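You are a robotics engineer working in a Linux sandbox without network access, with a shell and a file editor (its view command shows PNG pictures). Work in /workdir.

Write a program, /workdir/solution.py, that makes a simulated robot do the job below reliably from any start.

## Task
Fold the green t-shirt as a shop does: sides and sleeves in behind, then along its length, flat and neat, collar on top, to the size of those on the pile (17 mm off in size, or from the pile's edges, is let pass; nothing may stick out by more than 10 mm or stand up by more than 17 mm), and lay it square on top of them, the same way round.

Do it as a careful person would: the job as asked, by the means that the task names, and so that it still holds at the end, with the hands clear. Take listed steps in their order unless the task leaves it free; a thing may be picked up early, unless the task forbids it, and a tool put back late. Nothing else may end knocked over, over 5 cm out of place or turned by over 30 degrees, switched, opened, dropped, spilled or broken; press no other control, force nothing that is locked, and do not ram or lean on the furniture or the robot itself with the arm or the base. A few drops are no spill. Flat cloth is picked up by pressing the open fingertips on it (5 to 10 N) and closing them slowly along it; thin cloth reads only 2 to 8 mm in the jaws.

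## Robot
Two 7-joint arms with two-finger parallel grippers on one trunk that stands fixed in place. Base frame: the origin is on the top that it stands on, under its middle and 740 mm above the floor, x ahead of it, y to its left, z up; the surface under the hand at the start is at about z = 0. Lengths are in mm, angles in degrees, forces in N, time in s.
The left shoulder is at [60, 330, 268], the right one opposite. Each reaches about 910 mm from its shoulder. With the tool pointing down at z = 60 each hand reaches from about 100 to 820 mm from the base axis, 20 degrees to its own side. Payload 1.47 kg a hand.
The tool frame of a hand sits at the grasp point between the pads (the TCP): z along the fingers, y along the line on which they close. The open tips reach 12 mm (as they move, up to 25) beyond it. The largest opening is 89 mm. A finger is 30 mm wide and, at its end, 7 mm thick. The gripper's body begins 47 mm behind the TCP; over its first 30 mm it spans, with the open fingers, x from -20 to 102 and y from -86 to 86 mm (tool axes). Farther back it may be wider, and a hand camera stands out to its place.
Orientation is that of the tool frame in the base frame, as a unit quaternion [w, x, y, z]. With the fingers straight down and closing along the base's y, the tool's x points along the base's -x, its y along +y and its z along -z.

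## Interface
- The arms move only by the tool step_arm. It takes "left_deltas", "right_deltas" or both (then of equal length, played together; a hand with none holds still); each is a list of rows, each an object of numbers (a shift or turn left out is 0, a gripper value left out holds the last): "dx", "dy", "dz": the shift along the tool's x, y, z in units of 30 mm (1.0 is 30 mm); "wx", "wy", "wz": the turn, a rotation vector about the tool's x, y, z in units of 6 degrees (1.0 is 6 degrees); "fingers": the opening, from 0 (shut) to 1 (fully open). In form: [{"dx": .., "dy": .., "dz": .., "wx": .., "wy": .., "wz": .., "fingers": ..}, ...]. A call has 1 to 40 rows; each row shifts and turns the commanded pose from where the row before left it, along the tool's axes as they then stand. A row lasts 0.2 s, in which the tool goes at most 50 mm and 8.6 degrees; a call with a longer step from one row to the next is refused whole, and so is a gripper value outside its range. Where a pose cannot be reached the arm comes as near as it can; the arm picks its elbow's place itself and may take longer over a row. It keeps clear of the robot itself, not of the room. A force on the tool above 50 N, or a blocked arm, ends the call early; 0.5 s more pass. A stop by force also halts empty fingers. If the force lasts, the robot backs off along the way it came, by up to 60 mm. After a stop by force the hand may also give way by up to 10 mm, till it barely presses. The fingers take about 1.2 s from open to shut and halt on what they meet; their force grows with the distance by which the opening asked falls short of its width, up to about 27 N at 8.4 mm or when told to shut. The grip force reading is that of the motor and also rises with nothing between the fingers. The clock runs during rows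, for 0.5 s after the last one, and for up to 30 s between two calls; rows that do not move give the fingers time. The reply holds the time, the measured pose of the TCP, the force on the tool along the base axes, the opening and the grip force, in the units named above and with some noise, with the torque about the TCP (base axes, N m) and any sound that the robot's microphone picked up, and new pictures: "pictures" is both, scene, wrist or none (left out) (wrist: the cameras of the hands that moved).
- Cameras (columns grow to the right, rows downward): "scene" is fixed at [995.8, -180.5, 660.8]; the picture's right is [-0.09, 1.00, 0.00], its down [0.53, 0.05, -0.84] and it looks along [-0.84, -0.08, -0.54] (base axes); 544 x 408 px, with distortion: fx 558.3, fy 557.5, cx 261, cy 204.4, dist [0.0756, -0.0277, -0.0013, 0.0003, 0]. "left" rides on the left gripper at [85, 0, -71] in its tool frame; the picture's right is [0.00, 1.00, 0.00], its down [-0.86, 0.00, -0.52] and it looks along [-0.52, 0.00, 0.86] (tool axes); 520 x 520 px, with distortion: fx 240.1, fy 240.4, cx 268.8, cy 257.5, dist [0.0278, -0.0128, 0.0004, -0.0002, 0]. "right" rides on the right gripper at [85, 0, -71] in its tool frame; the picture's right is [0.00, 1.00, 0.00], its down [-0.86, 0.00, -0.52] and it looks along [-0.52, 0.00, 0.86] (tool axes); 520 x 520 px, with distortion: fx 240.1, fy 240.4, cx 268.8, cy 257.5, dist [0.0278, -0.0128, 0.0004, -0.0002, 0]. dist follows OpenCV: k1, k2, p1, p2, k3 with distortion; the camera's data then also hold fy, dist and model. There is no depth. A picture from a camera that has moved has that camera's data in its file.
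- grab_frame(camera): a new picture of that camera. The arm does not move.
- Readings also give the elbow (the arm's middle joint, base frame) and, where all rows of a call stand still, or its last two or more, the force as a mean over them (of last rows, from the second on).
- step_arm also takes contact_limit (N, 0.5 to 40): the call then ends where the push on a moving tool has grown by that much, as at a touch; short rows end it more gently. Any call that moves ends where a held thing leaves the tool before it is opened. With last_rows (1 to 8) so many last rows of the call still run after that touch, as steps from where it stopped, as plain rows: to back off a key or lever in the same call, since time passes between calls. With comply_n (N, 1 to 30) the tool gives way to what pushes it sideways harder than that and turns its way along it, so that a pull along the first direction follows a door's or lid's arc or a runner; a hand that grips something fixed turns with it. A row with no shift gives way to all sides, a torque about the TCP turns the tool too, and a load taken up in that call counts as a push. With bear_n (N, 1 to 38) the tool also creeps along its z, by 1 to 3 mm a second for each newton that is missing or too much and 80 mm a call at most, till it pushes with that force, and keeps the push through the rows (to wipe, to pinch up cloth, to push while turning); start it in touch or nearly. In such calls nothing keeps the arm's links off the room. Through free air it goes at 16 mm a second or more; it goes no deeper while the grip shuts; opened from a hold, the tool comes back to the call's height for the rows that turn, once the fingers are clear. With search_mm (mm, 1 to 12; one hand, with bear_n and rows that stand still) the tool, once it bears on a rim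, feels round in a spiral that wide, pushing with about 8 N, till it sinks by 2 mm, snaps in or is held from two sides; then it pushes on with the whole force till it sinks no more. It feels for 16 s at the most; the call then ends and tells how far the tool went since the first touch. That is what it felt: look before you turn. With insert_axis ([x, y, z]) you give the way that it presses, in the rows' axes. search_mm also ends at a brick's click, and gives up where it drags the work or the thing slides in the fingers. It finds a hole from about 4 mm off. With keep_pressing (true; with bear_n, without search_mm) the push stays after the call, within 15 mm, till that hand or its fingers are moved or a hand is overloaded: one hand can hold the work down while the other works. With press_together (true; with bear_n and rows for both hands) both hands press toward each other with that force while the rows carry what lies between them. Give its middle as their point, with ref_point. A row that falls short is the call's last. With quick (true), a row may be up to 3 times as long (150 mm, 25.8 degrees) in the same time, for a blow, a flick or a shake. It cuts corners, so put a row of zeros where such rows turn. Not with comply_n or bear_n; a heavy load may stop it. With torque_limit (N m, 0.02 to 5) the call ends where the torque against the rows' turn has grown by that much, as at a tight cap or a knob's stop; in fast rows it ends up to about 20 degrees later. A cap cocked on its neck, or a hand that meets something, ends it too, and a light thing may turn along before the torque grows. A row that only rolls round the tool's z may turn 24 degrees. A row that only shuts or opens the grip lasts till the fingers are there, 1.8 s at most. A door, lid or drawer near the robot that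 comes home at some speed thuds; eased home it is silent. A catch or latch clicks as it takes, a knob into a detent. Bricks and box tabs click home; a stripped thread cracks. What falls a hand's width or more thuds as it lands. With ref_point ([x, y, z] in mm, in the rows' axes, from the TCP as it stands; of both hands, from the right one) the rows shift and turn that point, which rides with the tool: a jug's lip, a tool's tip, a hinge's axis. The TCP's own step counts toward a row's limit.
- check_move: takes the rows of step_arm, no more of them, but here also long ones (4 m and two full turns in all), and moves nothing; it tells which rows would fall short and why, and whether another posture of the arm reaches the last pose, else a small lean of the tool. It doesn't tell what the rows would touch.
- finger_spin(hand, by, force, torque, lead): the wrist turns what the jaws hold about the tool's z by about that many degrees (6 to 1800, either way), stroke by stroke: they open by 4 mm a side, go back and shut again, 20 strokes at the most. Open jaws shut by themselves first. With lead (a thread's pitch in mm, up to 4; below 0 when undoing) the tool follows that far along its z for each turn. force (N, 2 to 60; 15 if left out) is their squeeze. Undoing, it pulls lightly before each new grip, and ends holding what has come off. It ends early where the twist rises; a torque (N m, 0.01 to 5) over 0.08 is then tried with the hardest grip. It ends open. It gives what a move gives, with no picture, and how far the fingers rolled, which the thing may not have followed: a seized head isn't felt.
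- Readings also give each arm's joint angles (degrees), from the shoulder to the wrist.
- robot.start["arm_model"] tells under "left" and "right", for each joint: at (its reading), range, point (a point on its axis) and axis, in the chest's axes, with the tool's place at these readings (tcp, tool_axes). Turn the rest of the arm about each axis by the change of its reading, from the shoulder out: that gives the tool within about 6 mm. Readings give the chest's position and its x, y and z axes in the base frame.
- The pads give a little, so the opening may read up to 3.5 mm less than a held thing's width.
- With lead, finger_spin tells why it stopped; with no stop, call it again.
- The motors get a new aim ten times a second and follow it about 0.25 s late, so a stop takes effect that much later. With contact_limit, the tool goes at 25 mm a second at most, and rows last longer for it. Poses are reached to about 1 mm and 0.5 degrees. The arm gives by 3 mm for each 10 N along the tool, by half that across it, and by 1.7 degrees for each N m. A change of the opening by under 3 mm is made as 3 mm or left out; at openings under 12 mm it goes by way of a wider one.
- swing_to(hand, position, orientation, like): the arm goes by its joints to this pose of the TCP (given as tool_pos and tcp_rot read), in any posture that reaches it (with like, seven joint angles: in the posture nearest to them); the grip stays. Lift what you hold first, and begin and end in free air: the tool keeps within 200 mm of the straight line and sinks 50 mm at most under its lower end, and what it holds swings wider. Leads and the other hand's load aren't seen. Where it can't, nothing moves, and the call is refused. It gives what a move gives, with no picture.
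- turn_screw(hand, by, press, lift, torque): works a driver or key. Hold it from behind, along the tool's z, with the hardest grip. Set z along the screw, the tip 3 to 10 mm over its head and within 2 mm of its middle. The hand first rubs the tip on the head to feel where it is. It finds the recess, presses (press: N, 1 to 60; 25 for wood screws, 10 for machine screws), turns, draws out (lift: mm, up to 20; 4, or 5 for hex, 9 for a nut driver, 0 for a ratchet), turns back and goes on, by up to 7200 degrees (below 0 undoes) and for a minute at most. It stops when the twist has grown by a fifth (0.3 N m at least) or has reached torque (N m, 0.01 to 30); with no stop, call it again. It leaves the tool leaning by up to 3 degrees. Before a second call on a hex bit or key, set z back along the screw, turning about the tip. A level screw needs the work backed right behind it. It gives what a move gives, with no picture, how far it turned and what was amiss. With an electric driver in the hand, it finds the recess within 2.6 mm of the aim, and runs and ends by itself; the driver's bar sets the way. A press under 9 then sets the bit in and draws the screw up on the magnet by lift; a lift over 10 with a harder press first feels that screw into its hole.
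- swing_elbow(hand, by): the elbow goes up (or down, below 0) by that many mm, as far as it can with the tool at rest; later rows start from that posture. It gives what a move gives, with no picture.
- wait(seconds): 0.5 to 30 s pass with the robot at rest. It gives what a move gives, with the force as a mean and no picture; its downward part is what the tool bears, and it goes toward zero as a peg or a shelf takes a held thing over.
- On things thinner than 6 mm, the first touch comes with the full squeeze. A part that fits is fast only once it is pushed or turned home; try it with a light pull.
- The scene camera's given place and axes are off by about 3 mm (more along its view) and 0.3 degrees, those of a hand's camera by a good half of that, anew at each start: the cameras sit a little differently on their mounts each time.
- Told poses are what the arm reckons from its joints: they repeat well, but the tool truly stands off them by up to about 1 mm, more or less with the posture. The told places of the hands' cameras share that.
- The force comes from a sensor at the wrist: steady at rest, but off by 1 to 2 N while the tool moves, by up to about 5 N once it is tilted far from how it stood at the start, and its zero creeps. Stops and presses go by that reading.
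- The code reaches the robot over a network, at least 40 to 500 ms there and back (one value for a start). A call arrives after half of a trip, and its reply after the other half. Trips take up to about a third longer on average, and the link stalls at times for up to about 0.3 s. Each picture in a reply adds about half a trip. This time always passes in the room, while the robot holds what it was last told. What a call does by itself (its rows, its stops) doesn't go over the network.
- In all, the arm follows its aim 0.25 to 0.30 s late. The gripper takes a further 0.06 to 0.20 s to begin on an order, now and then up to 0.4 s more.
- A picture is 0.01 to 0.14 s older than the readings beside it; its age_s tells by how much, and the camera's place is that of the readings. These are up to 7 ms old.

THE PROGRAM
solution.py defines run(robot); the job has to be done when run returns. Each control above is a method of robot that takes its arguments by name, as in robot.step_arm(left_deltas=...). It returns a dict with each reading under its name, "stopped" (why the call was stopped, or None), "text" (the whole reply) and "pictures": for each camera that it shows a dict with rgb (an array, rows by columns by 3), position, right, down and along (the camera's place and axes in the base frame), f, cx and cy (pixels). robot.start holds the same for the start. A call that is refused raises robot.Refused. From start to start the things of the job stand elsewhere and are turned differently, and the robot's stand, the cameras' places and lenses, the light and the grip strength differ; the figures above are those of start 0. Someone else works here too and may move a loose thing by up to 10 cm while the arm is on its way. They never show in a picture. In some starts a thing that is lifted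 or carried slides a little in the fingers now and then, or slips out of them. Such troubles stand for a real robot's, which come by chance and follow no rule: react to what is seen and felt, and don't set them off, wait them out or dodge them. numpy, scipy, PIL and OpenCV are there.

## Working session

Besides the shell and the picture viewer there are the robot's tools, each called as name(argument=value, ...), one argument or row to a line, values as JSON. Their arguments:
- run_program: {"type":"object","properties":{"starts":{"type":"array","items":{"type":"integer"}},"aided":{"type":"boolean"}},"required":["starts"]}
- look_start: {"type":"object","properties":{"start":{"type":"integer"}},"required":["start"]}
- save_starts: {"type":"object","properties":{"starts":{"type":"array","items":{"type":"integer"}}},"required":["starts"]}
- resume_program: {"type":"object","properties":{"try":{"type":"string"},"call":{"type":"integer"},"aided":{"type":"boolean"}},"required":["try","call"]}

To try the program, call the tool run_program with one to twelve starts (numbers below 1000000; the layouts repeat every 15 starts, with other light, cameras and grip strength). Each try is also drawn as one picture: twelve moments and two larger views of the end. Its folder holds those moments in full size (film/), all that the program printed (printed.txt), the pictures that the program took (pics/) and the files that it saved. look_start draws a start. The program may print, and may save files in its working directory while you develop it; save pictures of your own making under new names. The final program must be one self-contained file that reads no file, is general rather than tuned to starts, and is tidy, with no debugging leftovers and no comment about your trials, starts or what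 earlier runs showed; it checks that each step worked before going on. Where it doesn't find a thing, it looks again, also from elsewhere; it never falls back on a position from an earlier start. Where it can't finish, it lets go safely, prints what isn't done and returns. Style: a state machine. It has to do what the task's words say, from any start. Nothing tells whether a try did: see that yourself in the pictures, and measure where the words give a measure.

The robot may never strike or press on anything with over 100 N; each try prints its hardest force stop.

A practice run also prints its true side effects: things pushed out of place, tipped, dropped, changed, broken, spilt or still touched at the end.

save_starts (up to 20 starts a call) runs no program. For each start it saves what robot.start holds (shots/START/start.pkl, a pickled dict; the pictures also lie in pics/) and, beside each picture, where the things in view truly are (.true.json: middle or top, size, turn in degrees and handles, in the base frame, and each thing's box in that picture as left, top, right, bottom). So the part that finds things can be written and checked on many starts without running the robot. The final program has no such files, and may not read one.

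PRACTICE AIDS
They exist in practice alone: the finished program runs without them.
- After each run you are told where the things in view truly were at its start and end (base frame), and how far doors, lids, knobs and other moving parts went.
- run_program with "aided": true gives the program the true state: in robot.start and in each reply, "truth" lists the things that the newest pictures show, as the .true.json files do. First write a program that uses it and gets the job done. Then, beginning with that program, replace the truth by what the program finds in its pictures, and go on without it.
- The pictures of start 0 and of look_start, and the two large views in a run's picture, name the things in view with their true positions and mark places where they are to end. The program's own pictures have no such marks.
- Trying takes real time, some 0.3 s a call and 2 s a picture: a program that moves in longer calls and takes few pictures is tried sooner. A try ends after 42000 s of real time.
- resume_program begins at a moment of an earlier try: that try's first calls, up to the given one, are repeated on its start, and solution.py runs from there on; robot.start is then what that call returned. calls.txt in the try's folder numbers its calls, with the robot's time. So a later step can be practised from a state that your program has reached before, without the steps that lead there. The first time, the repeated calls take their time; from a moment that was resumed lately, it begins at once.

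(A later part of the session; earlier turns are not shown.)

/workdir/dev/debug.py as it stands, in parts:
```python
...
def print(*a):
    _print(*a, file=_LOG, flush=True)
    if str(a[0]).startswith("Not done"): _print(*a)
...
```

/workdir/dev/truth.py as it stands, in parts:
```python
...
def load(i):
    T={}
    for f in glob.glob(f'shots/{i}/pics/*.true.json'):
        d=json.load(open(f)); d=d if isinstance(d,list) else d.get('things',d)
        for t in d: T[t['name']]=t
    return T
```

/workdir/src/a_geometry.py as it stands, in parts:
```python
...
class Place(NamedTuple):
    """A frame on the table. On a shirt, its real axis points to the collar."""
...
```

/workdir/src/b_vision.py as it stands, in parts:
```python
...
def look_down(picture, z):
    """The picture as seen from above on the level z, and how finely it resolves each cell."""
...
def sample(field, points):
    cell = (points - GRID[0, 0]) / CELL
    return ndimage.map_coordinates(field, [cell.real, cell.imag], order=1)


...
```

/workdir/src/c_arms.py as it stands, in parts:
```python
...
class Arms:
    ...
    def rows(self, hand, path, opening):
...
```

```bash
cd /workdir && cat src/b_vision.py
```

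```text
# ---------------------------------------------------------------- seeing

CELL = 2.0
GRID = np.arange(-240, 960, CELL)[:, None] + 1j * np.arange(-960, 960, CELL)


def look_down(picture, z):
    """The picture as seen from above on the level z, and how finely it resolves each cell."""
    rays = np.stack([GRID.real, GRID.imag, np.full(GRID.shape, z)], -1) - picture["position"]
    depth = np.maximum(rays @ picture["along"], 1e-6)
    x, y = rays @ picture["right"] / depth, rays @ picture["down"] / depth
    k1, k2, p1, p2, k3 = picture.get("dist", np.zeros(5))
    r2 = np.minimum(x * x + y * y, 3)
    radial = 1 + k1 * r2 + k2 * r2 ** 2 + k3 * r2 ** 3
    column = picture["cx"] + picture["f"] * (x * radial + 2 * p1 * x * y + p2 * (r2 + 2 * x * x))
    row = picture["cy"] + picture.get("fy", picture["f"]) * (y * radial + p1 * (r2 + 2 * y * y) + 2 * p2 * x * y)
    rows, columns = picture["rgb"].shape[:2]
    seen = (r2 < 3) & (column > 1) & (column < columns - 2) & (row > 1) & (row < rows - 2)
    smooth = cv2.GaussianBlur(picture["rgb"].astype("f"), (0, 0), 0.8)
    top = cv2.remap(smooth, np.where(seen, column, 0).astype("f"), np.where(seen, row, 0).astype("f"), cv2.INTER_LINEAR)
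    return top, seen * (rays[..., 2] ** 2 / (rays ** 2).sum(-1) ** 1.5) ** 2


def colours(top, seen):
    """Masks of green cloth, blue cloth and bare wood. The wood sets the white balance."""
    red, green, blue = np.moveaxis(np.log(top + 4), -1, 0)
    wooden = seen & (red - blue > 0.55)
    warmth, light = (np.median((red - blue)[wooden]), np.median(green[wooden])) if wooden.sum() > 200 else (0.85, 4.4)
    cold = warmth - (red - blue)
    is_green = seen & (2 * green - red - blue > 0.36) & (cold > 0.4)
    is_blue = seen & ~is_green & (cold > 0.93) & (green > light - 0.9)
    return is_green, is_blue, seen & (cold < 0.35)


class View:
    """Maps of the green and the blue cloth: 1 where it is, -1 where it isn't, 0 where unknown."""

    def __init__(self, pictures, z):
        green = blue = weight = 0
        for picture in pictures:
            top, fineness = look_down(picture, z)
            is_green, is_blue, is_wood = colours(top, fineness > 0)
            green = green + fineness * (1.0 * is_green - is_wood - is_blue)
            blue = blue + fineness * (1.0 * is_blue - is_wood)
            weight = weight + fineness * (is_green | is_blue | is_wood)
        self.green, self.blue = ((field / (weight + 1e-12)).astype("f") for field in (green, blue))


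def sample(field, points):
    cell = (points - GRID[0, 0]) / CELL
    return ndimage.map_coordinates(field, [cell.real, cell.imag], order=1)


def search(field, outline, angles):
    """The place, to within a few cells, where the outline covers most of the cloth."""
    shrink = 4
    coarse = cv2.resize(field, None, fx=1 / shrink, fy=1 / shrink, interpolation=cv2.INTER_AREA)
    half = int(abs(outline).max() / CELL / shrink) + 1
    found = []
    for angle in angles:
        corners = outline * heading(angle) / CELL / shrink + half * (1 + 1j)
        stencil = np.zeros((2 * half + 1, 2 * half + 1), "f")
        cv2.fillPoly(stencil, [np.int32(np.round(np.column_stack([corners.imag, corners.real])))], 1)
        score = cv2.filter2D(coarse, -1, stencil, borderType=cv2.BORDER_CONSTANT)
        i, j = np.unravel_index(score.argmax(), score.shape)
        found.append((score[i, j], Place(GRID[shrink * i + 2, shrink * j + 2], angle)))
    return max(found, key=lambda entry: entry[0])[1]


def refine(field, outline, place, stiffness=0.0):
    """Fit the outline to the cloth's edges. Stiffness holds it back where few of them are seen."""
    field = cv2.GaussianBlur(field, (0, 0), 1.2)
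    points, normals = rim(outline, 5)
    middle = points.mean()
    probes = np.array([[2], [5], [9], [15]]) * normals

    def shifted(v):
        return place.moved(v[0] + 1j * v[1] + middle * (1 - heading(v[2])), v[2])

    def misfit(v):
        trial = shifted(v)
        contrast = sample(field, trial(points - probes)) - sample(field, trial(points + probes))
        return stiffness * np.linalg.norm(v * [1, 1, 2]) - contrast.mean()

    simplex = np.vstack([np.zeros(3), np.diag([8, 8, 3])])
    return shifted(optimize.minimize(misfit, np.zeros(3), method="Nelder-Mead",
                                     options=dict(initial_simplex=simplex, xatol=0.05, fatol=1e-4)).x)


def agreement(field, outline, place, margin=12):
    """The shares of the outline that the map confirms and that it contradicts."""
    points, normals = rim(outline, 5)
    inner, outer = sample(field, place(points - margin * normals)), sample(field, place(points + margin * normals))
    return np.mean((inner > 0.5) & (outer < -0.5)), np.mean((inner < -0.5) | (outer > 0.5))


def locate(field, outline, angles, confirmed=0.6, contradicted=0.06):
    """Where cloth with this outline lies, or None."""
    place = refine(field, outline, search(field, outline, angles))
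    good, bad = agreement(field, outline, place)
    return place if good >= confirmed and bad <= contradicted else None


def locate_pile(view, confirmed, contradicted):
    """The top shirt of the pile. Its print lies on the half that is away from the collar."""
    rough = search(view.blue, PILE, range(0, 360, 8))
    half = np.arange(20, 80, 3)[:, None] + 1j * np.arange(-50, 51, 3)
    angle = max(rough.angle + np.arange(0, 360, 90), key=lambda angle: np.sum(
        sample(view.blue, Place(rough.origin, angle)(half)) - sample(view.blue, Place(rough.origin, angle)(-half))))
    return locate(view.blue, PILE, [angle], confirmed, contradicted)


def measure(field, place):
    """Centre, length and width of the folded shirt that lies about at this place."""
    local = np.arange(-200, 201)[:, None] + 1j * np.arange(-170, 171)
    labels, _ = ndimage.label(ndimage.binary_opening(sample(field, place(local)) > 0, iterations=2))
    if not labels.any():
        return place, 0, 0
    points = local[labels == np.bincount(labels[labels > 0]).argmax()]
    low, high = (complex(pick(points.real), pick(points.imag)) for pick in (np.min, np.max))
    return place.moved((low + high) / 2), (high - low).real, (high - low).imag
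```

```bash
cd /workdir && cat dev/build.py dev/res.py; ls dev tmp | head -120; cat dev/debug.py; cat dev/v3.py
```

```text
import sys,glob,pickle,os
# build.py [final | variants.py] [starts...]
s=''.join(open(f).read() for f in sorted(glob.glob('src/?_*.py')))
a=sys.argv[1:]
if a[:1]!=['final']:
    s+=open('dev/debug.py').read()
    if a and a[0].endswith('.py'): s+=open(a.pop(0)).read()
    s+='\n_KEYS = '+repr({tuple(pickle.load(open(f'shots/{n}/start.pkl','rb'))['left_tool_pos']):i for i,n in enumerate(a)})+'\n'
open('solution.py','w').write(s); compile(s,'solution.py','exec')
"""res.py TRY STATE variantfile ['dict(...)']: build a solution that resumes TRY just before STATE; prints the call number"""
import sys,re,glob
tr,state,vf=sys.argv[1:4]; extra=sys.argv[4] if len(sys.argv)>4 else '{}'
L=open(f'runs/{tr}/log.txt').read().split('\n'); F={}
for l in L:
    m=re.match(r'\[(\d+)\|\d+\] (\w+)',l)
    if m and m[2]==(state if state!='END' else 'withdraw'): clock=float(m[1]); break
    m=re.match(r'  FIT (\w+) ok \((-?\d+),(-?\d+)\)@([-\d.]+)',l)
    if m: F[m[1]]=F['last' if m[1]!='pile' else 'pile']=(complex(int(m[2]),int(m[3])),float(m[4]))
F.setdefault('open',F['last'])
C=[l.split() for l in open(f'runs/{tr}/calls.txt') if l[0].isdigit()]
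call=max(int(c[0]) for c in C if abs(float(c[1])-clock)<=0.55 and c[3]=='grab_frame') if state!='stage' else max(int(c[0]) for c in C if abs(float(c[1])-clock)<=0.55)
s=''.join(open(f).read() for f in sorted(glob.glob('src/?_*.py')))+open('dev/debug.py').read()+open(vf).read()
s+=f'''
_KEYS = {{}}
VARIANTS = [{extra}]
_F = {{k: Place(*v) for k, v in {F!r}.items()}}
_init = Job.__init__
def _resumed(self, robot):
    robot.start.setdefault("pictures", {{}})
    _init(self, robot); self.pile, self.shirt = _F["pile"], _F["last"]
    self.side = far_side(_F["open"]); self.room = Room(_F["open"], self.pile)
    self.hand = "left" if self.pile.origin.imag > -100 else "right"
    if "{state}" == "stage": self.shirt = self.shirt.moved(181)
    _D["folded"] = "{state}" in ("lay", "square", "pat", "END")
    self.find_shirt = getattr(self, dict(lay="stage", END="finish").get("{state}", "{state}"))
Job.__init__ = _resumed
'''
open('solution.py','w').write(s); compile(s,'s','exec'); print('call',call)
dev:
build.py
debug.py
dry.py
e1.py
e10.py
e2.py
e3.py
e4.py
e5.py
e6.py
e7.py
e8.py
e9.py
kin0.py
lib0.py
lib1.py
lib2.py
mk.py
mkdry.sh
res.py
truth.py
v1.py
v2.py
v3.py
v4.py
v5.py
vis0.py

tmp:
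a.png
b.png
col.py
hm.py
last.sh
log.txt
m0.png
m1.png
m2.png
mont.py
pile.py
ptest.py
rep.py
row.py
s.png
seq.py
sheet.py
t.py
t2.py
tv.py
vshow.py
vshow2.py
vtest.py


# ================= development only
import time as _time
_LOG = open("log.txt", "w"); _print = print; _D = dict(n=0, job=None, state="", t0=_time.time())
def print(*a):
    _print(*a, file=_LOG, flush=True)
    if str(a[0]).startswith("Not done"): _print(*a)
def _c(z): return f"({z.real:.0f},{z.imag:.0f})"
def _p(p): return "None" if p is None else f"{_c(p.origin)}@{p.angle:.1f}"
_look_down = look_down
_Vinit = View.__init__
def _vi(self, pictures, z):
    pictures = list(pictures); _Vinit(self, pictures, z); _D["pics"], _D["z"] = pictures, z
View.__init__ = _vi
def _save(tag, place, outline, big):
    num = den = 0
    for pic in _D["pics"]:
        top, f = _look_down(pic, _D["z"]); g, b, w = colours(top, f > 0); f = f * (0.01 + (g | b | w))
        num = num + top * f[..., None]; den = den + f
    top = num / (den[..., None] + 1e-15)
    k, o = (2.0, 223) if big else (1.0, 0)
    L = o + k * (np.arange(160, -160, -1)[:, None] + 1j * np.arange(150, -150, -1))
    im = np.dstack([sample(top[..., c], place(L)) for c in (2, 1, 0)]).astype(np.uint8)
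    cv2.polylines(im, [np.int32(np.column_stack([150 - outline.imag / k, 160 - (outline.real - o) / k]))], True, (0, 255, 255))
    cv2.imwrite(f"top_{tag}.png", im); _D["n"] += 1; cv2.imwrite(f"seq_{_D['n']:02}_{tag}.png", im)
def _truth(place, z=0):
    T = _D["job"].arms.readings.get("truth") or []
    s = ""
    for t in T:
        if "green" in t["name"]:
            f = lambda p: _c(place.local(complex(*p[:2])))
            s += f" own {''.join(f(p) for p in t['own_corners'])} neck {f(t['neck'])} top {t['top_z'] - z:.0f}"
        elif "blue" in t["name"] and z:
            s += f" blue {_c(place.local(complex(*t['centre'][:2])))}@{wrap(t['yaw'] + 90 - place.angle):.0f}"
    return s
_locate = locate
def locate(field, outline, angles, *a):
    p = refine(field, outline, search(field, outline, angles)); g = agreement(field, outline, p); r = _locate(field, outline, angles, *a)
    name = next((k for k, v in dict(open=OPEN, strip=STRIP, pile=PILE, packet=PACKET).items() if v is outline), "half")
    if r or _D["state"] != "inspect" or name == "strip":
        extra = ""
        if name in ("half", "strip"):
            S = np.arange(-130, 131)
            for t in (12, 100, 200, 300, 400):
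                m = S[(sample(field, p(t + 1j * S)) > 0)]
                if len(m): extra += f" {m.min()}/{m.max()}"
        print(f"  FIT {name} {'ok' if r else 'NO'} {_p(p)} {g[0]:.2f}/{g[1]:.2f}{extra}", _truth(p) if name in ("half", "strip") else "")
        if name != "packet": _save(name, p, outline, name != "pile")
    return r
_see = Job.see_packet
def _see_packet(self, view):
    on = _D["z"] > 40
    try:
        _see(self, view)
    finally:
        ref = self.pile if on else self.shirt
        tag = dict(stage="folded" if not _D.get("folded") else "staged", square="laid" if not _D.get("laid") else "end").get(_D["state"], "end"); _D[tag] = 1
        S = np.arange(-130, 131); prof = []
        for t in (-100, -50, 0, 40, 75):
            m = S[(sample(view.green, self.shirt(t + 1j * S)) > 0)]
            prof.append(int(np.ptp(m)) if len(m) else 0)
        tgt = self.pile if on else stage_for(self.pile)
        off = f"off {_c(tgt.local(self.shirt.origin))}@{wrap(self.shirt.angle - tgt.angle):.1f}" if tag != "folded" else ""
        print(f"  PACK {tag} {self.length:.0f}x{self.width:.0f} {prof} {off}", _truth(ref, 42 * on))
        _save(tag, ref, box(229, 189), False)
Job.see_packet = _see_packet
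_still = Job.still_there
def _still_there(self, hands, outline, place, z):
    r = _still(self, hands, outline, place, z)
    G = View(_D["pics"], z).green; now = refine(G, outline, place, 0.01); g = agreement(G, outline, now, 20)
    print(f"  {'still' if r else 'MOVED'} {g[0]:.2f}/{g[1]:.2f} {abs(now(outline) - place(outline)).max():.0f}"); return r
Job.still_there = _still_there
_call = Arms.call
def _calld(self, control, **a):
    r = _call(self, control, **a)
    if r.get("stopped") and not re.search(r"row [123] .*left the tool", r["stopped"]): print("  STOP", control, r["stopped"][:150])
    for l in r["text"].split("\n"):
        if control != "swing_elbow" and ("out of reach" in l or "short by" in l): print("  SHORT", control, l[:220], [np.round(self.pose(h)).astype(int).tolist() for h in HANDS], [np.round(self.readings[h + "_joint angles"]).astype(int).tolist() for h in HANDS])
    for h in HANDS:
        q = self.readings[h + "_joint angles"]
        e = self.readings["right_elbow"]; _D["wall"] = min(_D.get("wall", (999,)), (round((e[0] + e[1] + 470) / 1.414), [round(v) for v in self.readings["right_joint angles"][:3]]))
    return r
Arms.call = _calld
_pinch = Arms.pinch
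def _pinchd(self, poses, opening):
    r = _pinch(self, poses, opening)
    print("  pinch" if r else "  EMPTY", [(round(float(self.pose(h)[2]), 1), self.readings[h + "_finger_gap"], round(self.readings[h + "_joint angles"][6]), round(float(twist(h, self.pose(h))))) for h in poses]); return r
Arms.pinch = _pinchd
def _state(name):
    f = getattr(Job, name)
    def g(self):
        _D["job"], _D["state"] = self, name
        if name in STOP_AT: return None
        print(f"[{self.arms.readings['clock']:.0f}|{_time.time() - _D['t0']:.0f}] {name}")
        try:
            return f(self)
        finally:
            w = _D.pop("wall", (999,))
            if w[0] < 130 and self.pile and self.pile.origin.imag < -100: print("  WALL", name, w)
    g.__name__ = name
    setattr(Job, name, g)
for _n in [n for n, f in vars(Job).items() if callable(f) and f.__code__.co_argcount == 1 and n not in ("look_along",)]:
    _state(_n)
_run = run
def run(robot):
    import zlib
    V = VARIANTS[_KEYS.get(tuple(robot.start["left_tool_pos"]), zlib.crc32(str(robot.start["left_tool_pos"]).encode())) % len(VARIANTS)]
    print(V); globals().update(V)
    try:
        _run(robot)
    except Exception:
        import traceback; print("CRASH", traceback.format_exc()); raise
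STOP_AT = ()
VARIANTS = [{}]


def _scan(self, tag, place=None, z=60):
    """pictures for an offline height map"""
    import pickle
    place = place or self.pile; hand = self.hand; pics = []
    p = look_pose(hand, place.origin, z - 50, self.room)
    self.arms.travel({hand: p}, FULL_OPENING)
    for d in (45 + 45j, 45 - 45j, -45 - 45j, -45 + 45j):
        q = p + pose((d + 20) * heading(p[3]), 0, 0)
        try: self.arms.go({hand: q})
        except Stuck: pass
        pics += self.arms.pictures([hand])
    T = [t["top_z"] for t in self.arms.readings.get("truth", []) if "green" in t["name"]]
    print("  SCAN", tag, T)
    pickle.dump((pics, tuple(place), T), open(f"scan_{tag}.pkl", "wb"))

DS, INS, UPTO, LEAN, YAW, SIDE = 0, 0, 9, 0, 0, 0
def _peek(self, tag):
    self.arms.pictures([self.hand]); p = self.arms.pose(self.hand)
    T = [t for t in self.arms.readings.get("truth", []) if "green" in t["name"]]
    f = lambda q: "(%.0f,%.0f,%.0f)" % (self.pile.local(complex(*q[:2])).real, self.pile.local(complex(*q[:2])).imag, q[2])
    print("  TR", tag, f(p), *([" neck", f(T[0]["neck"]), "own", *map(f, T[0]["own_corners"])] if T else []), np.round(self.arms.readings[self.hand + "_joint angles"][:4]).astype(int))
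def lay(self):
    _D["job"], _D["state"] = self, "lay"
    arms, hand = self.arms, self.hand
    way = lay_way(hand, self.shirt.moved(1j * DS + INS), self.length, self.pile.moved(1j * DS + INS))
    way[3:, 3] += YAW
    way[3] += pose(1j * SIDE * heading(self.pile.angle), 0, 0); way[4] += pose(0.4j * SIDE * heading(self.pile.angle), 0, 0)
    arms.travel({hand: raised(way[0], 130)}, LAY_OPENING)
    self.still_there = lambda *a: True
    if not self.take({hand: way}, LAY_OPENING, 22, PACKET, PACKET_EDGE):
        return self.stage
    for k, p in enumerate([way[2], (way[2] + way[3]) / 2, way[3], way[4], way[5]]):
        arms.go({hand: p}, step=15, turn=5, carrying=True); _peek(self, k + 2)
        if k + 2 >= UPTO:
            self.withdraw = lambda: None; return
    arms.go({hand: way[-1]}, step=5, opening=LAY_OPENING)
    arms.rise([hand], 60)
    self.shirt = self.pile
    _D["state"] = "square"
    self.see_packet(self.look_at(self.hand, self.pile.origin, PILE_TOP + PACKET_EDGE))
    _scan(self, "laid")
Job.lay = lay
```

```bash
cd /workdir && cat tmp/ptest.py tmp/rep.py tmp/hm.py; cat tmp/row.py tmp/last.sh; cat dev/v4.py; cat dev/kin0.py | head -60
```

```text
import sys,time,os; sys.path.insert(0,'dev')
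from truth import *
exec(''.join(open(f'src/{f}.py').read() for f in 'a_geometry b_vision c_arms d_plan'.split()))
ims=[]
def draw(im,pts,col,closed=True): cv2.polylines(im,[np.int32(np.column_stack([(900-np.imag(pts))/5,(850-np.real(pts))/5]))],closed,col,1,cv2.LINE_AA)
for i in range(15):
    T=load(i); g=T['green t-shirt']; c=np.array(g['own_corners']); hem=complex(*((c[0]+c[1])[:2]/2)); sh=Place(hem,bearing(complex(*g['neck'][:2])-hem))
    b=T.get('folded blue t-shirt') or dict(centre=[65,541],yaw=-67); pile=Place(complex(*b['centre'][:2]),wrap(b['yaw']+90))
    t=time.time(); room=Room(sh,pile); side=far_side(sh); w=work_place(sh,side,room)
    F=tuck_ways(sh,w,side),tuck_ways(w,w,-side),{'left' if pile.origin.imag>-100 else 'right':halve_way('left' if pile.origin.imag>-100 else 'right',w)}
    pk=w.moved(HALVE_PINCH+HALVE_WAY[-1][0]+95); S=slide_places(pk,stage_for(pile),room)
    hc={h:room.hand_cost({h:np.vstack([untwisted(h,pose(pk.origin,10,w.angle)),lay_way(h,stage_for(pile),229,pile)])}) for h in HANDS}; H=min(hc,key=hc.get)
    print(i,side,np.round(sh.local(w(223))-223),round(w.angle-sh.angle),[round(room.hand_cost(f)) for f in F],[round(max(strain(h,x).max() for h,x in f.items())) for f in F],round(room.cloth_cost(w(rim(ONE_SIDE_IN[side],20)[0]))),'tw',[round(abs(twist(h,x)).max()) for h,x in F[2].items()],H,round(hc[H]),'slide',[round(room.cloth_cost(p(rim(PACKET,15)[0]))) for p in S],f'{time.time()-t:.1f}s')
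    im=np.full((190,360,3),255,np.uint8)
    if hem.real<150 and sh.angle<0: draw(im,np.array([900-380j,-100+620j]),(0,0,0)); draw(im,np.array([400-870j,-200-270j]),(0,0,0))
    else: draw(im,np.array([638+900j,638-900j]),(0,0,0))
    draw(im,sh(OPEN),(180,220,180)); draw(im,w(ONE_SIDE_IN[side]),(0,160,0)); draw(im,pile(PILE),(255,0,0))
    for a,b in zip(S,S[1:]):
        for k in (0,.5): draw(im,Place(a.origin*(1-k)+b.origin*k,a.angle*(1-k)+b.angle*k)(PACKET),(0,170,255))
    draw(im,S[-1](PACKET),(0,0,255))
    for p in room.posts: draw(im,p+60*heading(np.arange(0,360,30)),(0,0,0))
    for h,x in F[2].items(): draw(im,wrist_spot(x),(255,0,255) if h=='left' else (128,128,0),False)
    cv2.putText(im,str(i),(3,15),0,.5,(0,0,0)); ims.append(im)
ims.append(ims[0]*0)
cv2.imwrite('tmp/a.png',np.vstack([np.hstack(ims[k:k+4]) for k in range(0,16,4)]))
import sys,re,glob,os,cv2,numpy as np
run=sys.argv[1]; tags=sys.argv[2].split(','); pat=sys.argv[3] if len(sys.argv)>3 else 'RECT|LOC|stopped|OFF'
ds=sorted(glob.glob(f'runs/{run}_start*'),key=lambda d:int(d.split('start')[1]))
for d in ds:
    L=open(d+'/log.txt').read().replace('np.float64','').split('\n')
    print('==',d[14:],L[0])
    for l in L[1:]:
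        if re.search(pat,l): print('   ',re.sub(r'\s+',' ',l).replace(', ',',')[:260])
rows=[]
for k in range(0,len(ds),5):
  for tag in tags:
    r=[]
    for d in ds[k:k+5]:
        f=f'{d}/top_{tag}.png'
        im=cv2.imread(f) if os.path.exists(f) else np.zeros((320,300,3),np.uint8)
        im=cv2.resize(im,(270,288)); cv2.putText(im,d[14:],(225,280),0,0.5,(0,255,255)); r.append(im)
    while len(r)<5: r.append(r[0]*0)
    rows.append(np.hstack(r))
cv2.imwrite('tmp/a.png',np.vstack(rows))
import sys,glob,pickle,cv2,numpy as np
from scipy import ndimage
def warp(pic,P,z,img):
    r=np.stack([P.real,P.imag,np.full(P.shape,z)],-1)-pic['position']; d=r@pic['along']; x,y=r@pic['right']/d,r@pic['down']/d
    k1,k2,p1,p2,k3=pic['dist']; r2=x*x+y*y; rad=1+k1*r2+k2*r2**2
    u=pic['cx']+pic['f']*(x*rad+2*p1*x*y+p2*(r2+2*x*x)); v=pic['cy']+pic['fy']*(y*rad+p1*(r2+2*y*y)+2*p2*x*y)
    return cv2.remap(img,u.astype('f'),v.astype('f'),cv2.INTER_LINEAR)
def hmap(f,base=42):
    pics,(o,a),T=pickle.load(open(f,'rb'))
    L=np.arange(135,-135,-1.)[:,None]+1j*np.arange(120,-120,-1.); P=o+L*np.exp(1j*np.radians(a))
    G=[];M=[]
    for p in pics:
        l=np.log(p['rgb'].astype('f')+4); g=l.mean(-1); g=cv2.GaussianBlur(g,(0,0),.8)-cv2.GaussianBlur(g,(0,0),2.2)
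        G.append(g/np.sqrt(cv2.GaussianBlur(g*g,(0,0),4)+1e-5)); l=cv2.GaussianBlur(l,(0,0),1.5); dark=(2*l[...,1]-l[...,0]-l[...,2]<.3)
        M.append(1-cv2.dilate(dark.astype('f'),np.ones((7,7))))
    Z=np.arange(base-4,base+56,1.); C=[]
    for z in Z:
        m=[warp(p,P,z,k) for p,k in zip(pics,M)]; w=[warp(p,P,z,g)*k for p,g,k in zip(pics,G,m)]
        C.append(cv2.GaussianBlur(sum(w)**2-sum(x*x for x in w),(0,0),5)/(cv2.GaussianBlur(sum(m)**2-sum(x*x for x in m),(0,0),5)+2))
    C=ndimage.gaussian_filter1d(np.array(C),1,axis=0); H=ndimage.median_filter(Z[C.argmax(0)],7)-base
    im=np.median([warp(p,P,base+20,p['rgb']) for p in pics],0).astype('f'); l=np.log(im+4)
    g=ndimage.binary_erosion(2*l[...,1]-l[...,0]-l[...,2]>.3,iterations=6)
    return H,g,im,T
if __name__=='__main__':
    out=[]
    for n in sys.argv[2:]:
      for d in sorted(glob.glob(f'runs/{n}*')):
        for tag in sys.argv[1].split(','):
            if not glob.glob(f'{d}/scan_{tag}.pkl'): continue
            base=0 if tag in('folded','staged') else 42
            H,g,im,T=hmap(f'{d}/scan_{tag}.pkl',base); q=np.percentile(H[g],[10,50,90,99])
            print(d[5:],tag,'true top',[t-base for t in T],'pct',q)
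            c=cv2.applyColorMap(np.uint8(np.clip((H-8)/34*255,0,255)),cv2.COLORMAP_JET)*g[...,None]
            im=np.uint8(np.clip(im[...,::-1]*(125/np.median(im[...,1])),0,255)); cv2.rectangle(im,(26,21),(214,249),(0,255,255))
            cv2.putText(im,f'{d[5:8]}_{d[14:]} {tag} {T[0]-base if T else 0:.0f}/{q[1]:.0f}',(3,12),0,.45,(255,255,255)); out.append(np.vstack([im,c]))
    out+=[out[0]*0]*(-len(out)%6 if len(out)>6 else 0)
    cv2.imwrite('tmp/a.png',np.vstack([np.hstack(out[k:k+6]) for k in range(0,len(out),6)]))
import sys,glob,cv2,numpy as np
tag=sys.argv[1]; r=[]
for n in sys.argv[2:]:
    for d in sorted(glob.glob(f'runs/{n}*')):
        im=cv2.imread(f'{d}/top_{tag}.png')
        if im is not None: im=np.clip(im*(115/np.median(im[...,2])),0,255).astype(np.uint8); cv2.putText(im,d[5:],(3,14),0,.5,(255,255,255)); r.append(im)
r+=[r[0]*0]*(-len(r)%5 if len(r)>5 else 0)
cv2.imwrite('tmp/a.png',np.vstack([np.hstack(r[k:k+5]) for k in range(0,len(r),5)]))
d=$(ls -d /workdir/runs/* | tail -1); echo $d $(date +%T); grep -E "${1:-^\{|TR|pinch|PACK|STOP|SHORT|CRASH|Error|Not}" $d/log.txt | cut -c1-190

MODE = "dab"
def _top(self, tag):
    self.arms.pictures([self.hand])
    print("  TOP", tag, [t["top_z"] - 42 for t in self.arms.readings.get("truth", []) if "green" in t["name"]])
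def finish(self):
    _D["job"], _D["state"] = self, "check"
    arms, hand, P = self.arms, self.hand, self.pile
    def at(local, z, yaw=0):
        return eased(hand, untwisted(hand, pose(P(local), PILE_TOP + z, P.angle + yaw)))
    def dab(local, force, gap=0, yaw=0):
        p = at(local, 22, yaw)
        if arms.pose(hand)[2] > 150: arms.travel({hand: raised(p, 60)}, gap)
        arms.press({hand: p}, gap, force); arms.rise([hand], 35)
    def stroke(a, b, z, gap=0, yaw=0, step=10, **o):
        if arms.pose(hand)[2] > 150: arms.travel({hand: at(a, 80, yaw)}, gap)
        arms.go({hand: [at(a, 55, yaw), at(a, z, yaw)]}, opening=gap, step=20)
        arms.go({hand: [at((a + b) / 2, z, yaw), at(b, z, yaw)]}, step=step, **o); arms.rise([hand], 40)
    exec(MODE)
    self.see_packet(self.look_at(self.hand, self.pile.origin, PILE_TOP + PACKET_EDGE))
    _scan(self, "end")
Job.finish = finish
import numpy as np
from scipy.spatial.transform import Rotation as Rot
def rot(a, t):
    K=np.array([[0,-a[2],a[1]],[a[2],0,-a[0]],[-a[1],a[0],0]]); return np.eye(3)+np.sin(t)*K+(1-np.cos(t))*K@K
class Arm:
    def __init__(s,start,h):
        m=start['arm_model'][h]; c=np.array(start['chest position'])
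        s.at=np.radians(m['at']); s.P=np.array(m['point'])+c; s.A=np.array(m['axis']); s.A/=np.linalg.norm(s.A,axis=1)[:,None]
        s.tcp=np.array(m['tcp'])+c; s.R=np.array(m['tool_axes']).T; s.lim=np.radians(m['range'])
    def fk(s,q):
        R=np.eye(3); t=np.zeros(3); P=[];A=[]
        for i in range(7):
            P.append(R@s.P[i]+t); A.append(R@s.A[i])
            r=rot(s.A[i],q[i]-s.at[i]); t=t+R@(s.P[i]-r@s.P[i]); R=R@r
        return R@s.tcp+t,R@s.R,np.array(P),np.array(A)
    def ik(s,q,p,R,W=np.ones(7),it=8):
        for _ in range(it):
            p0,R0,P,A=s.fk(q)
            e=np.concatenate([(p-p0)/300,Rot.from_matrix(R@R0.T).as_rotvec()])
            if np.linalg.norm(e)<1e-4: break
            J=np.vstack([np.cross(A,p0-P).T/300,A.T])
            q=q+W*(J.T@np.linalg.solve(J*W@J.T+1e-5*np.eye(6),e))
        return q
```

```bash
cd /workdir && ls runs | tail -45 | tr '\n' ' '; for r in 027 028 029 030 031 032 033 034 035; do for d in runs/${r}_*; do echo "== $d"; grep -E '^\{|TR|PACK laid' $d/log.txt | cut -c1-150; done; done 2>/dev/null | head -90; ls runs/033_*/pics | head -40
```

```text
021_start73 021_start88 022_start10 022_start4 022_start8 023_start10 023_start4 023_start8 024_start1 024_start10 024_start11 024_start13 024_start14 024_start2 024_start5 024_start6 024_start7 024_start8 024_start9 025_start13 026_start0 026_start10 026_start12 026_start13 026_start14 026_start2 026_start3 026_start4 026_start5 026_start6 026_start8 026_start9 027_start13 028_start13 029_start13 030_start13 031_start13 032_start13 033_start13 034_start13 035_start13 036_start13 037_start13 038_start10 038_start4 == runs/027_start13
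{'DS': 0}
  TR 2 (208,-10,161)  neck (303,-40,2) own (219,-2,2) (222,-21,2) (244,23,18) (236,-75,28) [-45  -8  25 132]
  TR 3 (118,-5,159)  neck (225,-34,2) own (160,-2,2) (167,-24,2) (172,26,23) (164,-70,30) [-46 -25  20 147]
  TR 4 (28,-0,160)  neck (152,-29,2) own (143,17,3) (138,-36,13) (120,29,48) (114,-69,54) [-47 -43  11 159]
  TR 5 (-67,0,76)  neck (127,-29,39) own (123,15,44) (109,-35,50) (75,28,51) (65,-69,56) [-54 -42   2 173]
  TR 6 (-87,0,56)  neck (112,-30,43) own (109,13,45) (94,-35,51) (60,28,51) (49,-69,55) [-57 -34  -1 172]
  PACK laid 225x192 [166, 175, 182, 186, 190] off (10,-14)@-8.4  own (109,13)(94,-35)(60,28)(50,-69) neck (113,-30) top 42 blue (1,1)@-0
== runs/028_start13
{'DS': 8, 'UPTO': 3}
  TR 2 (206,-3,161)  neck (297,-32,2) own (221,13,2) (218,-7,2) (239,35,34) (225,-70,42) [-42  -8  21 132]
  TR 3 (117,3,159)  neck (209,-29,2) own (179,25,2) (177,-14,6) (159,39,36) (141,-64,42) [-44 -24  16 147]
== runs/029_start13
{'DS': -8, 'UPTO': 3}
  TR 2 (208,-19,159)  neck (307,-34,2) own (220,-2,2) (220,-21,2) (243,23,16) (242,-77,28) [-52 -10  33 133]
  TR 3 (118,-14,160)  neck (225,-35,2) own (160,-4,2) (164,-25,2) (172,24,22) (164,-73,30) [-51 -28  26 148]
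== runs/030_start13
{'YAW': 10}
  TR 2 (207,-11,160)  neck (304,-42,2) own (219,-4,2) (219,-22,2) (242,22,18) (229,-78,32) [-49  -9  29 133]
  TR 3 (117,-5,160)  neck (225,-33,2) own (169,-2,2) (170,-23,2) (172,26,26) (160,-70,35) [-50 -26  23 148]
  TR 4 (28,0,160)  neck (155,-18,2) own (150,24,6) (138,-30,11) (121,35,48) (112,-66,54) [-51 -43  15 159]
  TR 5 (-67,-0,76)  neck (127,-17,36) own (123,32,43) (112,-24,49) (73,39,51) (66,-63,56) [-58 -42   7 173]
  TR 6 (-87,0,56)  neck (115,-15,42) own (108,32,44) (96,-22,51) (57,40,51) (50,-61,55) [-61 -35   4 173]
  PACK laid 226x193 [166, 172, 179, 184, 192] off (10,-8)@-3.3  own (108,32)(97,-23)(57,40)(51,-62) neck (115,-15) top 41 blue (2,1)@-0
== runs/031_start13
{'YAW': 8, 'SIDE': 30}
  TR 2 (207,-10,161)  neck (303,-30,2) own (215,5,2) (219,-14,2) (236,31,19) (236,-71,33) [-49  -8  29 132]
  TR 3 (117,11,160)  neck (221,-11,2) own (171,23,2) (162,-3,2) (168,48,26) (161,-50,35) [-51 -24  23 146]
  TR 4 (28,30,160)  neck (155,18,2) own (142,68,3) (139,7,12) (114,71,45) (114,-31,56) [-54 -38  13 156]
  TR 5 (-68,12,76)  neck (127,22,37) own (117,75,41) (111,13,49) (66,69,51) (70,-32,55) [-59 -39   5 171]
  TR 6 (-88,-0,56)  neck (112,22,43) own (97,74,45) (94,12,50) (45,66,51) (56,-36,55) [-60 -36   4 173]
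  PACK laid 228x193 [167, 176, 181, 186, 192] off (8,11)@6.1  own (97,74)(94,12)(45,66)(56,-36) neck (112,22) top 38 blue (2,1)@-0
== runs/032_start13
{'LAY_OPENING': 64, 'INS': -6}
  TR 2 (213,-10,160)  neck (277,-24,2) own (224,11,2) (223,-8,2) (236,32,40) (233,-72,60) [-39  -7  20 132]
  TR 3 (129,-5,160)  neck (196,-19,2) own (190,31,2) (156,-7,3) (156,37,41) (153,-67,60) [-40 -22  14 146]
  TR 4 (46,0,160)  neck (143,-12,8) own (141,45,8) (136,-3,26) (112,41,56) (99,-62,70) [-42 -38   9 157]
  TR 5 (-48,-0,76)  neck (120,-14,37) own (121,44,42) (103,-5,55) (68,38,50) (50,-63,56) [-48 -41   0 173]
  TR 6 (-70,0,57)  neck (105,-14,43) own (105,42,45) (85,-5,58) (51,38,50) (32,-64,56) [-51 -35  -2 173]
  PACK laid 225x196 [168, 176, 182, 190, 196] off (8,-1)@-4.1  own (106,43)(86,-5)(51,38)(33,-64) neck (106,-15) top 35 blue (2,2)@-0
== runs/033_start13
{'LAY_HEIGHT': 120}
  TR 2 (207,-10,120)  neck (353,-17,2) own (261,13,2) (264,-13,1) (282,37,16) (276,-74,25) [-48  -4  28 136]
  TR 3 (117,-5,120)  neck (261,-27,2) own (173,11,2) (173,-14,1) (195,34,16) (179,-76,24) [-46 -21  21 152]
  TR 4 (27,-0,120)  neck (191,-23,2) own (142,13,2) (149,-21,2) (138,38,34) (121,-71,45) [-48 -39  13 164]
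  TR 5 (-68,0,76)  neck (123,-24,38) own (117,18,46) (105,-27,53) (67,36,52) (48,-73,56) [-56 -42   4 173]
  TR 6 (-87,-0,56)  neck (111,-26,43) own (101,16,47) (89,-27,54) (52,36,51) (32,-75,56) [-59 -36   2 173]
  PACK laid 227x192 [169, 176, 181, 185, 191] off (7,-11)@-6.5  own (102,17)(90,-28)(53,36)(32,-75) neck (111,-26) top 38 blue (2,1)@-0
== runs/034_start13
{'LAY_OPENING': 80, 'INS': -10, 'PINCH_FORCE': 10}
  TR 2 (218,-10,160)  neck (265,-16,2) own (232,11,2) (228,-11,11) (236,37,54) (239,-70,76) [-68  -8  49 130]
  TR 3 (137,-5,159)  neck (184,-12,2) own (185,29,3) (147,-4,11) (160,42,54) (161,-64,76) [-66 -26  39 144]
  TR 4 (58,-0,159)  neck (147,-4,16) own (147,34,18) (136,-1,33) (112,46,66) (100,-60,82) [-63 -41  29 155]
  TR 5 (-39,0,77)  neck (116,-7,39) own (122,28,52) (100,-3,58) (65,44,60) (44,-61,61) [-64 -43  22 172]
  TR 6 (-57,-0,56)  neck (101,-6,43) own (105,22,57) (84,-2,61) (49,43,59) (29,-61,62) [-68 -36  22 172]
  PACK laid 226x183 [159, 176, 180, 179, 178] off (10,-4)@-3.8  own (107,23)(86,-2)(50,44)(30,-62) neck (102,-7) top 45 blue (2,1)@-0
== runs/035_start13
{'SIDE': 22}
  TR 2 (207,-10,160)  neck (306,-36,2) own (225,-1,2) (228,-19,1) (244,26,17) (236,-74,32) [-48  -9  29 133]
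  TR 3 (118,6,160)  neck (224,-24,2) own (167,9,2) (175,-13,2) (174,39,24) (162,-57,35) [-50 -25  22 147]
  TR 4 (28,22,160)  neck (155,-3,2) own (149,46,5) (141,-11,12) (120,57,46) (114,-44,57) [-52 -39  12 157]
  TR 5 (-68,9,76)  neck (127,-5,38) own (120,47,43) (111,-11,49) (70,52,51) (65,-50,56) [-58 -40   6 172]
  TR 6 (-87,0,57)  neck (115,-4,44) own (104,47,46) (97,-10,51) (52,51,51) (52,-52,56) [-60 -35   3 172]
  PACK laid 225x197 [169, 176, 183, 189, 196] off (10,1)@-1.1  own (104,47)(97,-11)(52,51)(52,-52) neck (115,-4) top 39 blue (2,1)@-0
095_left.json
095_left.png
100_left.json
100_left.png
104_left.json
104_left.png
115_left.json
115_left.png
117_left.json
117_left.png
119_left.json
119_left.png
121_left.json
121_left.png
123_left.json
123_left.png
129_left.json
129_left.png
```

```bash
cd /workdir && cat > tmp/mid.py <<'E'
import sys,glob,json,cv2,numpy as np,re
exec(''.join(open(f'src/{f}.py').read() for f in 'a_geometry b_vision'.split()))
def loadpic(f):
    j=json.load(open(f[:-4]+'.json')); p={k:np.array(v) if isinstance(v,list) else v for k,v in j.items()}; p['rgb']=cv2.imread(f)[...,::-1]; return p
if __name__=='__main__':
    fs=sorted(glob.glob('runs/027_start13/pics/*.png')); print(fs); print(open(fs[0][:-4]+'.json').read()[:600])
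E
python3 tmp/mid.py; grep FIT runs/024_start13/log.txt | grep pile; grep -n grab runs/027_start13/calls.txt | tail -16 | cut -c1-80
```

```text
['runs/027_start13/pics/094_left.png', 'runs/027_start13/pics/100_left.png', 'runs/027_start13/pics/104_left.png', 'runs/027_start13/pics/114_left.png', 'runs/027_start13/pics/117_left.png', 'runs/027_start13/pics/119_left.png', 'runs/027_start13/pics/121_left.png', 'runs/027_start13/pics/123_left.png', 'runs/027_start13/pics/129_left.png']
{"position": [578.4, 494.5, 388.9], "right": [0.2981, -0.9545, 0.0045], "down": [-0.9422, -0.2935, 0.1615], "along": [-0.1529, -0.0524, -0.9869], "f": 240.1, "cx": 268.8, "cy": 257.5, "fy": 240.4, "dist": [0.0278, -0.0128, 0.0004, -0.0002, 0], "model": "radial", "age_s": 0.031}
  FIT pile ok (244,480)@-3.2 0.69/0.20 
  FIT pile ok (245,480)@-1.6 0.94/0.00 
  FIT pile ok (246,482)@-1.7 0.93/0.01 
28:28 42.1 s grab_frame
39:39 65.2 s grab_frame
40:40 65.3 s grab_frame
45:45 73.4 s grab_frame
46:46 73.5 s grab_frame
59:59 103.6 s grab_frame
62:62 110.5 s grab_frame
72:72 129.8 s grab_frame
77:77 134.8 s grab_frame
80:80 138.9 s grab_frame
89:89 154.6 s grab_frame
91:91 156.5 s grab_frame
93:93 158.6 s grab_frame
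95:95 161.1 s grab_frame
97:97 162.1 s grab_frame
102:102 168.5 s grab_frame
```

```bash
cd /workdir && cat > tmp/mid.py <<'E'
import sys,glob,json,cv2,numpy as np,re
exec(''.join(open(f'src/{f}.py').read() for f in 'a_geometry b_vision'.split()))
def loadpic(f):
    j=json.load(open(f[:-4]+'.json')); p={k:np.array(v) if isinstance(v,list) else v for k,v in j.items()}; p['rgb']=np.ascontiguousarray(cv2.imread(f)[...,::-1]); return p
if __name__=='__main__':
    P=Place(246+482j,-1.7); rows=[]
    for r in ('027','032'):
        fs=sorted(glob.glob(f'runs/{r}_start13/pics/*.png'))
        n=[i for i,f in enumerate(fs) if 225<json.load(open(f[:-4]+'.json'))['position'][2]<280][:3]
        a=[];b=[]
        for i in n:
            p=loadpic(fs[i]); top,f=look_down(p,4)
            L=np.arange(420,20,-1.)[:,None]+1j*np.arange(160,-160,-1)
            im=np.dstack([sample(top[...,c],P(L)) for c in (2,1,0)]).astype(np.uint8)
            cv2.line(im,(160,0),(160,400),(0,255,255)); a.append(im); b.append(cv2.resize(p['rgb'][...,::-1],(320,320)))
        rows.append(np.vstack([np.hstack(b),np.hstack(a)]))
    cv2.imwrite('tmp/a.png',np.hstack(rows))
E
python3 tmp/mid.py
```

```text
(no output)
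```

View /workdir/tmp/a.png

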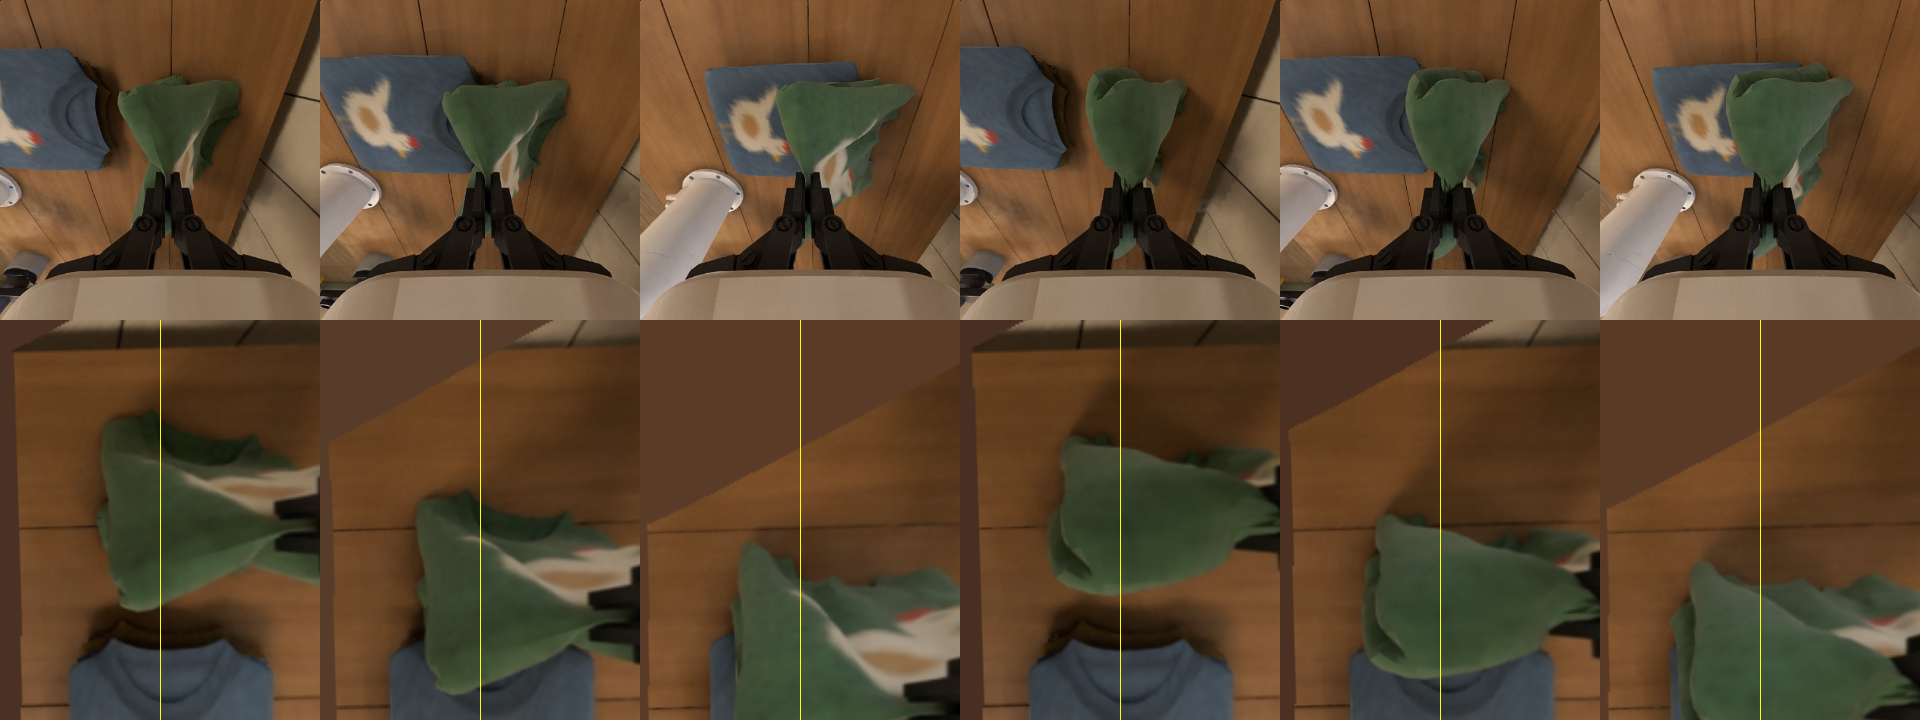

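```bash
cd /workdir && cat > tmp/mid2.py <<'E'
exec(open('tmp/mid.py').read().split("if __name__")[0])
P=Place(246+482j,-1.7); rows=[]
for r in ('033','035'):
    fs=sorted(glob.glob(f'runs/{r}_start13/pics/*.png'))
    n=[i for i,f in enumerate(fs) if 195<json.load(open(f[:-4]+'.json'))['position'][2]<280][-3:]
    a=[]
    for i in n:
        p=loadpic(fs[i]); top,f=look_down(p,4)
        L=np.arange(420,70,-1.)[:,None]+1j*np.arange(150,-250,-1)
        im=np.dstack([sample(top[...,c],P(L)) for c in (2,1,0)]).astype(np.uint8)
        cv2.line(im,(150,0),(150,400),(0,255,255)); a.append(im)
    rows.append(np.hstack(a))
cv2.imwrite('tmp/a.png',np.vstack(rows))
E
python3 tmp/mid2.py
```

```text
(no output)
```

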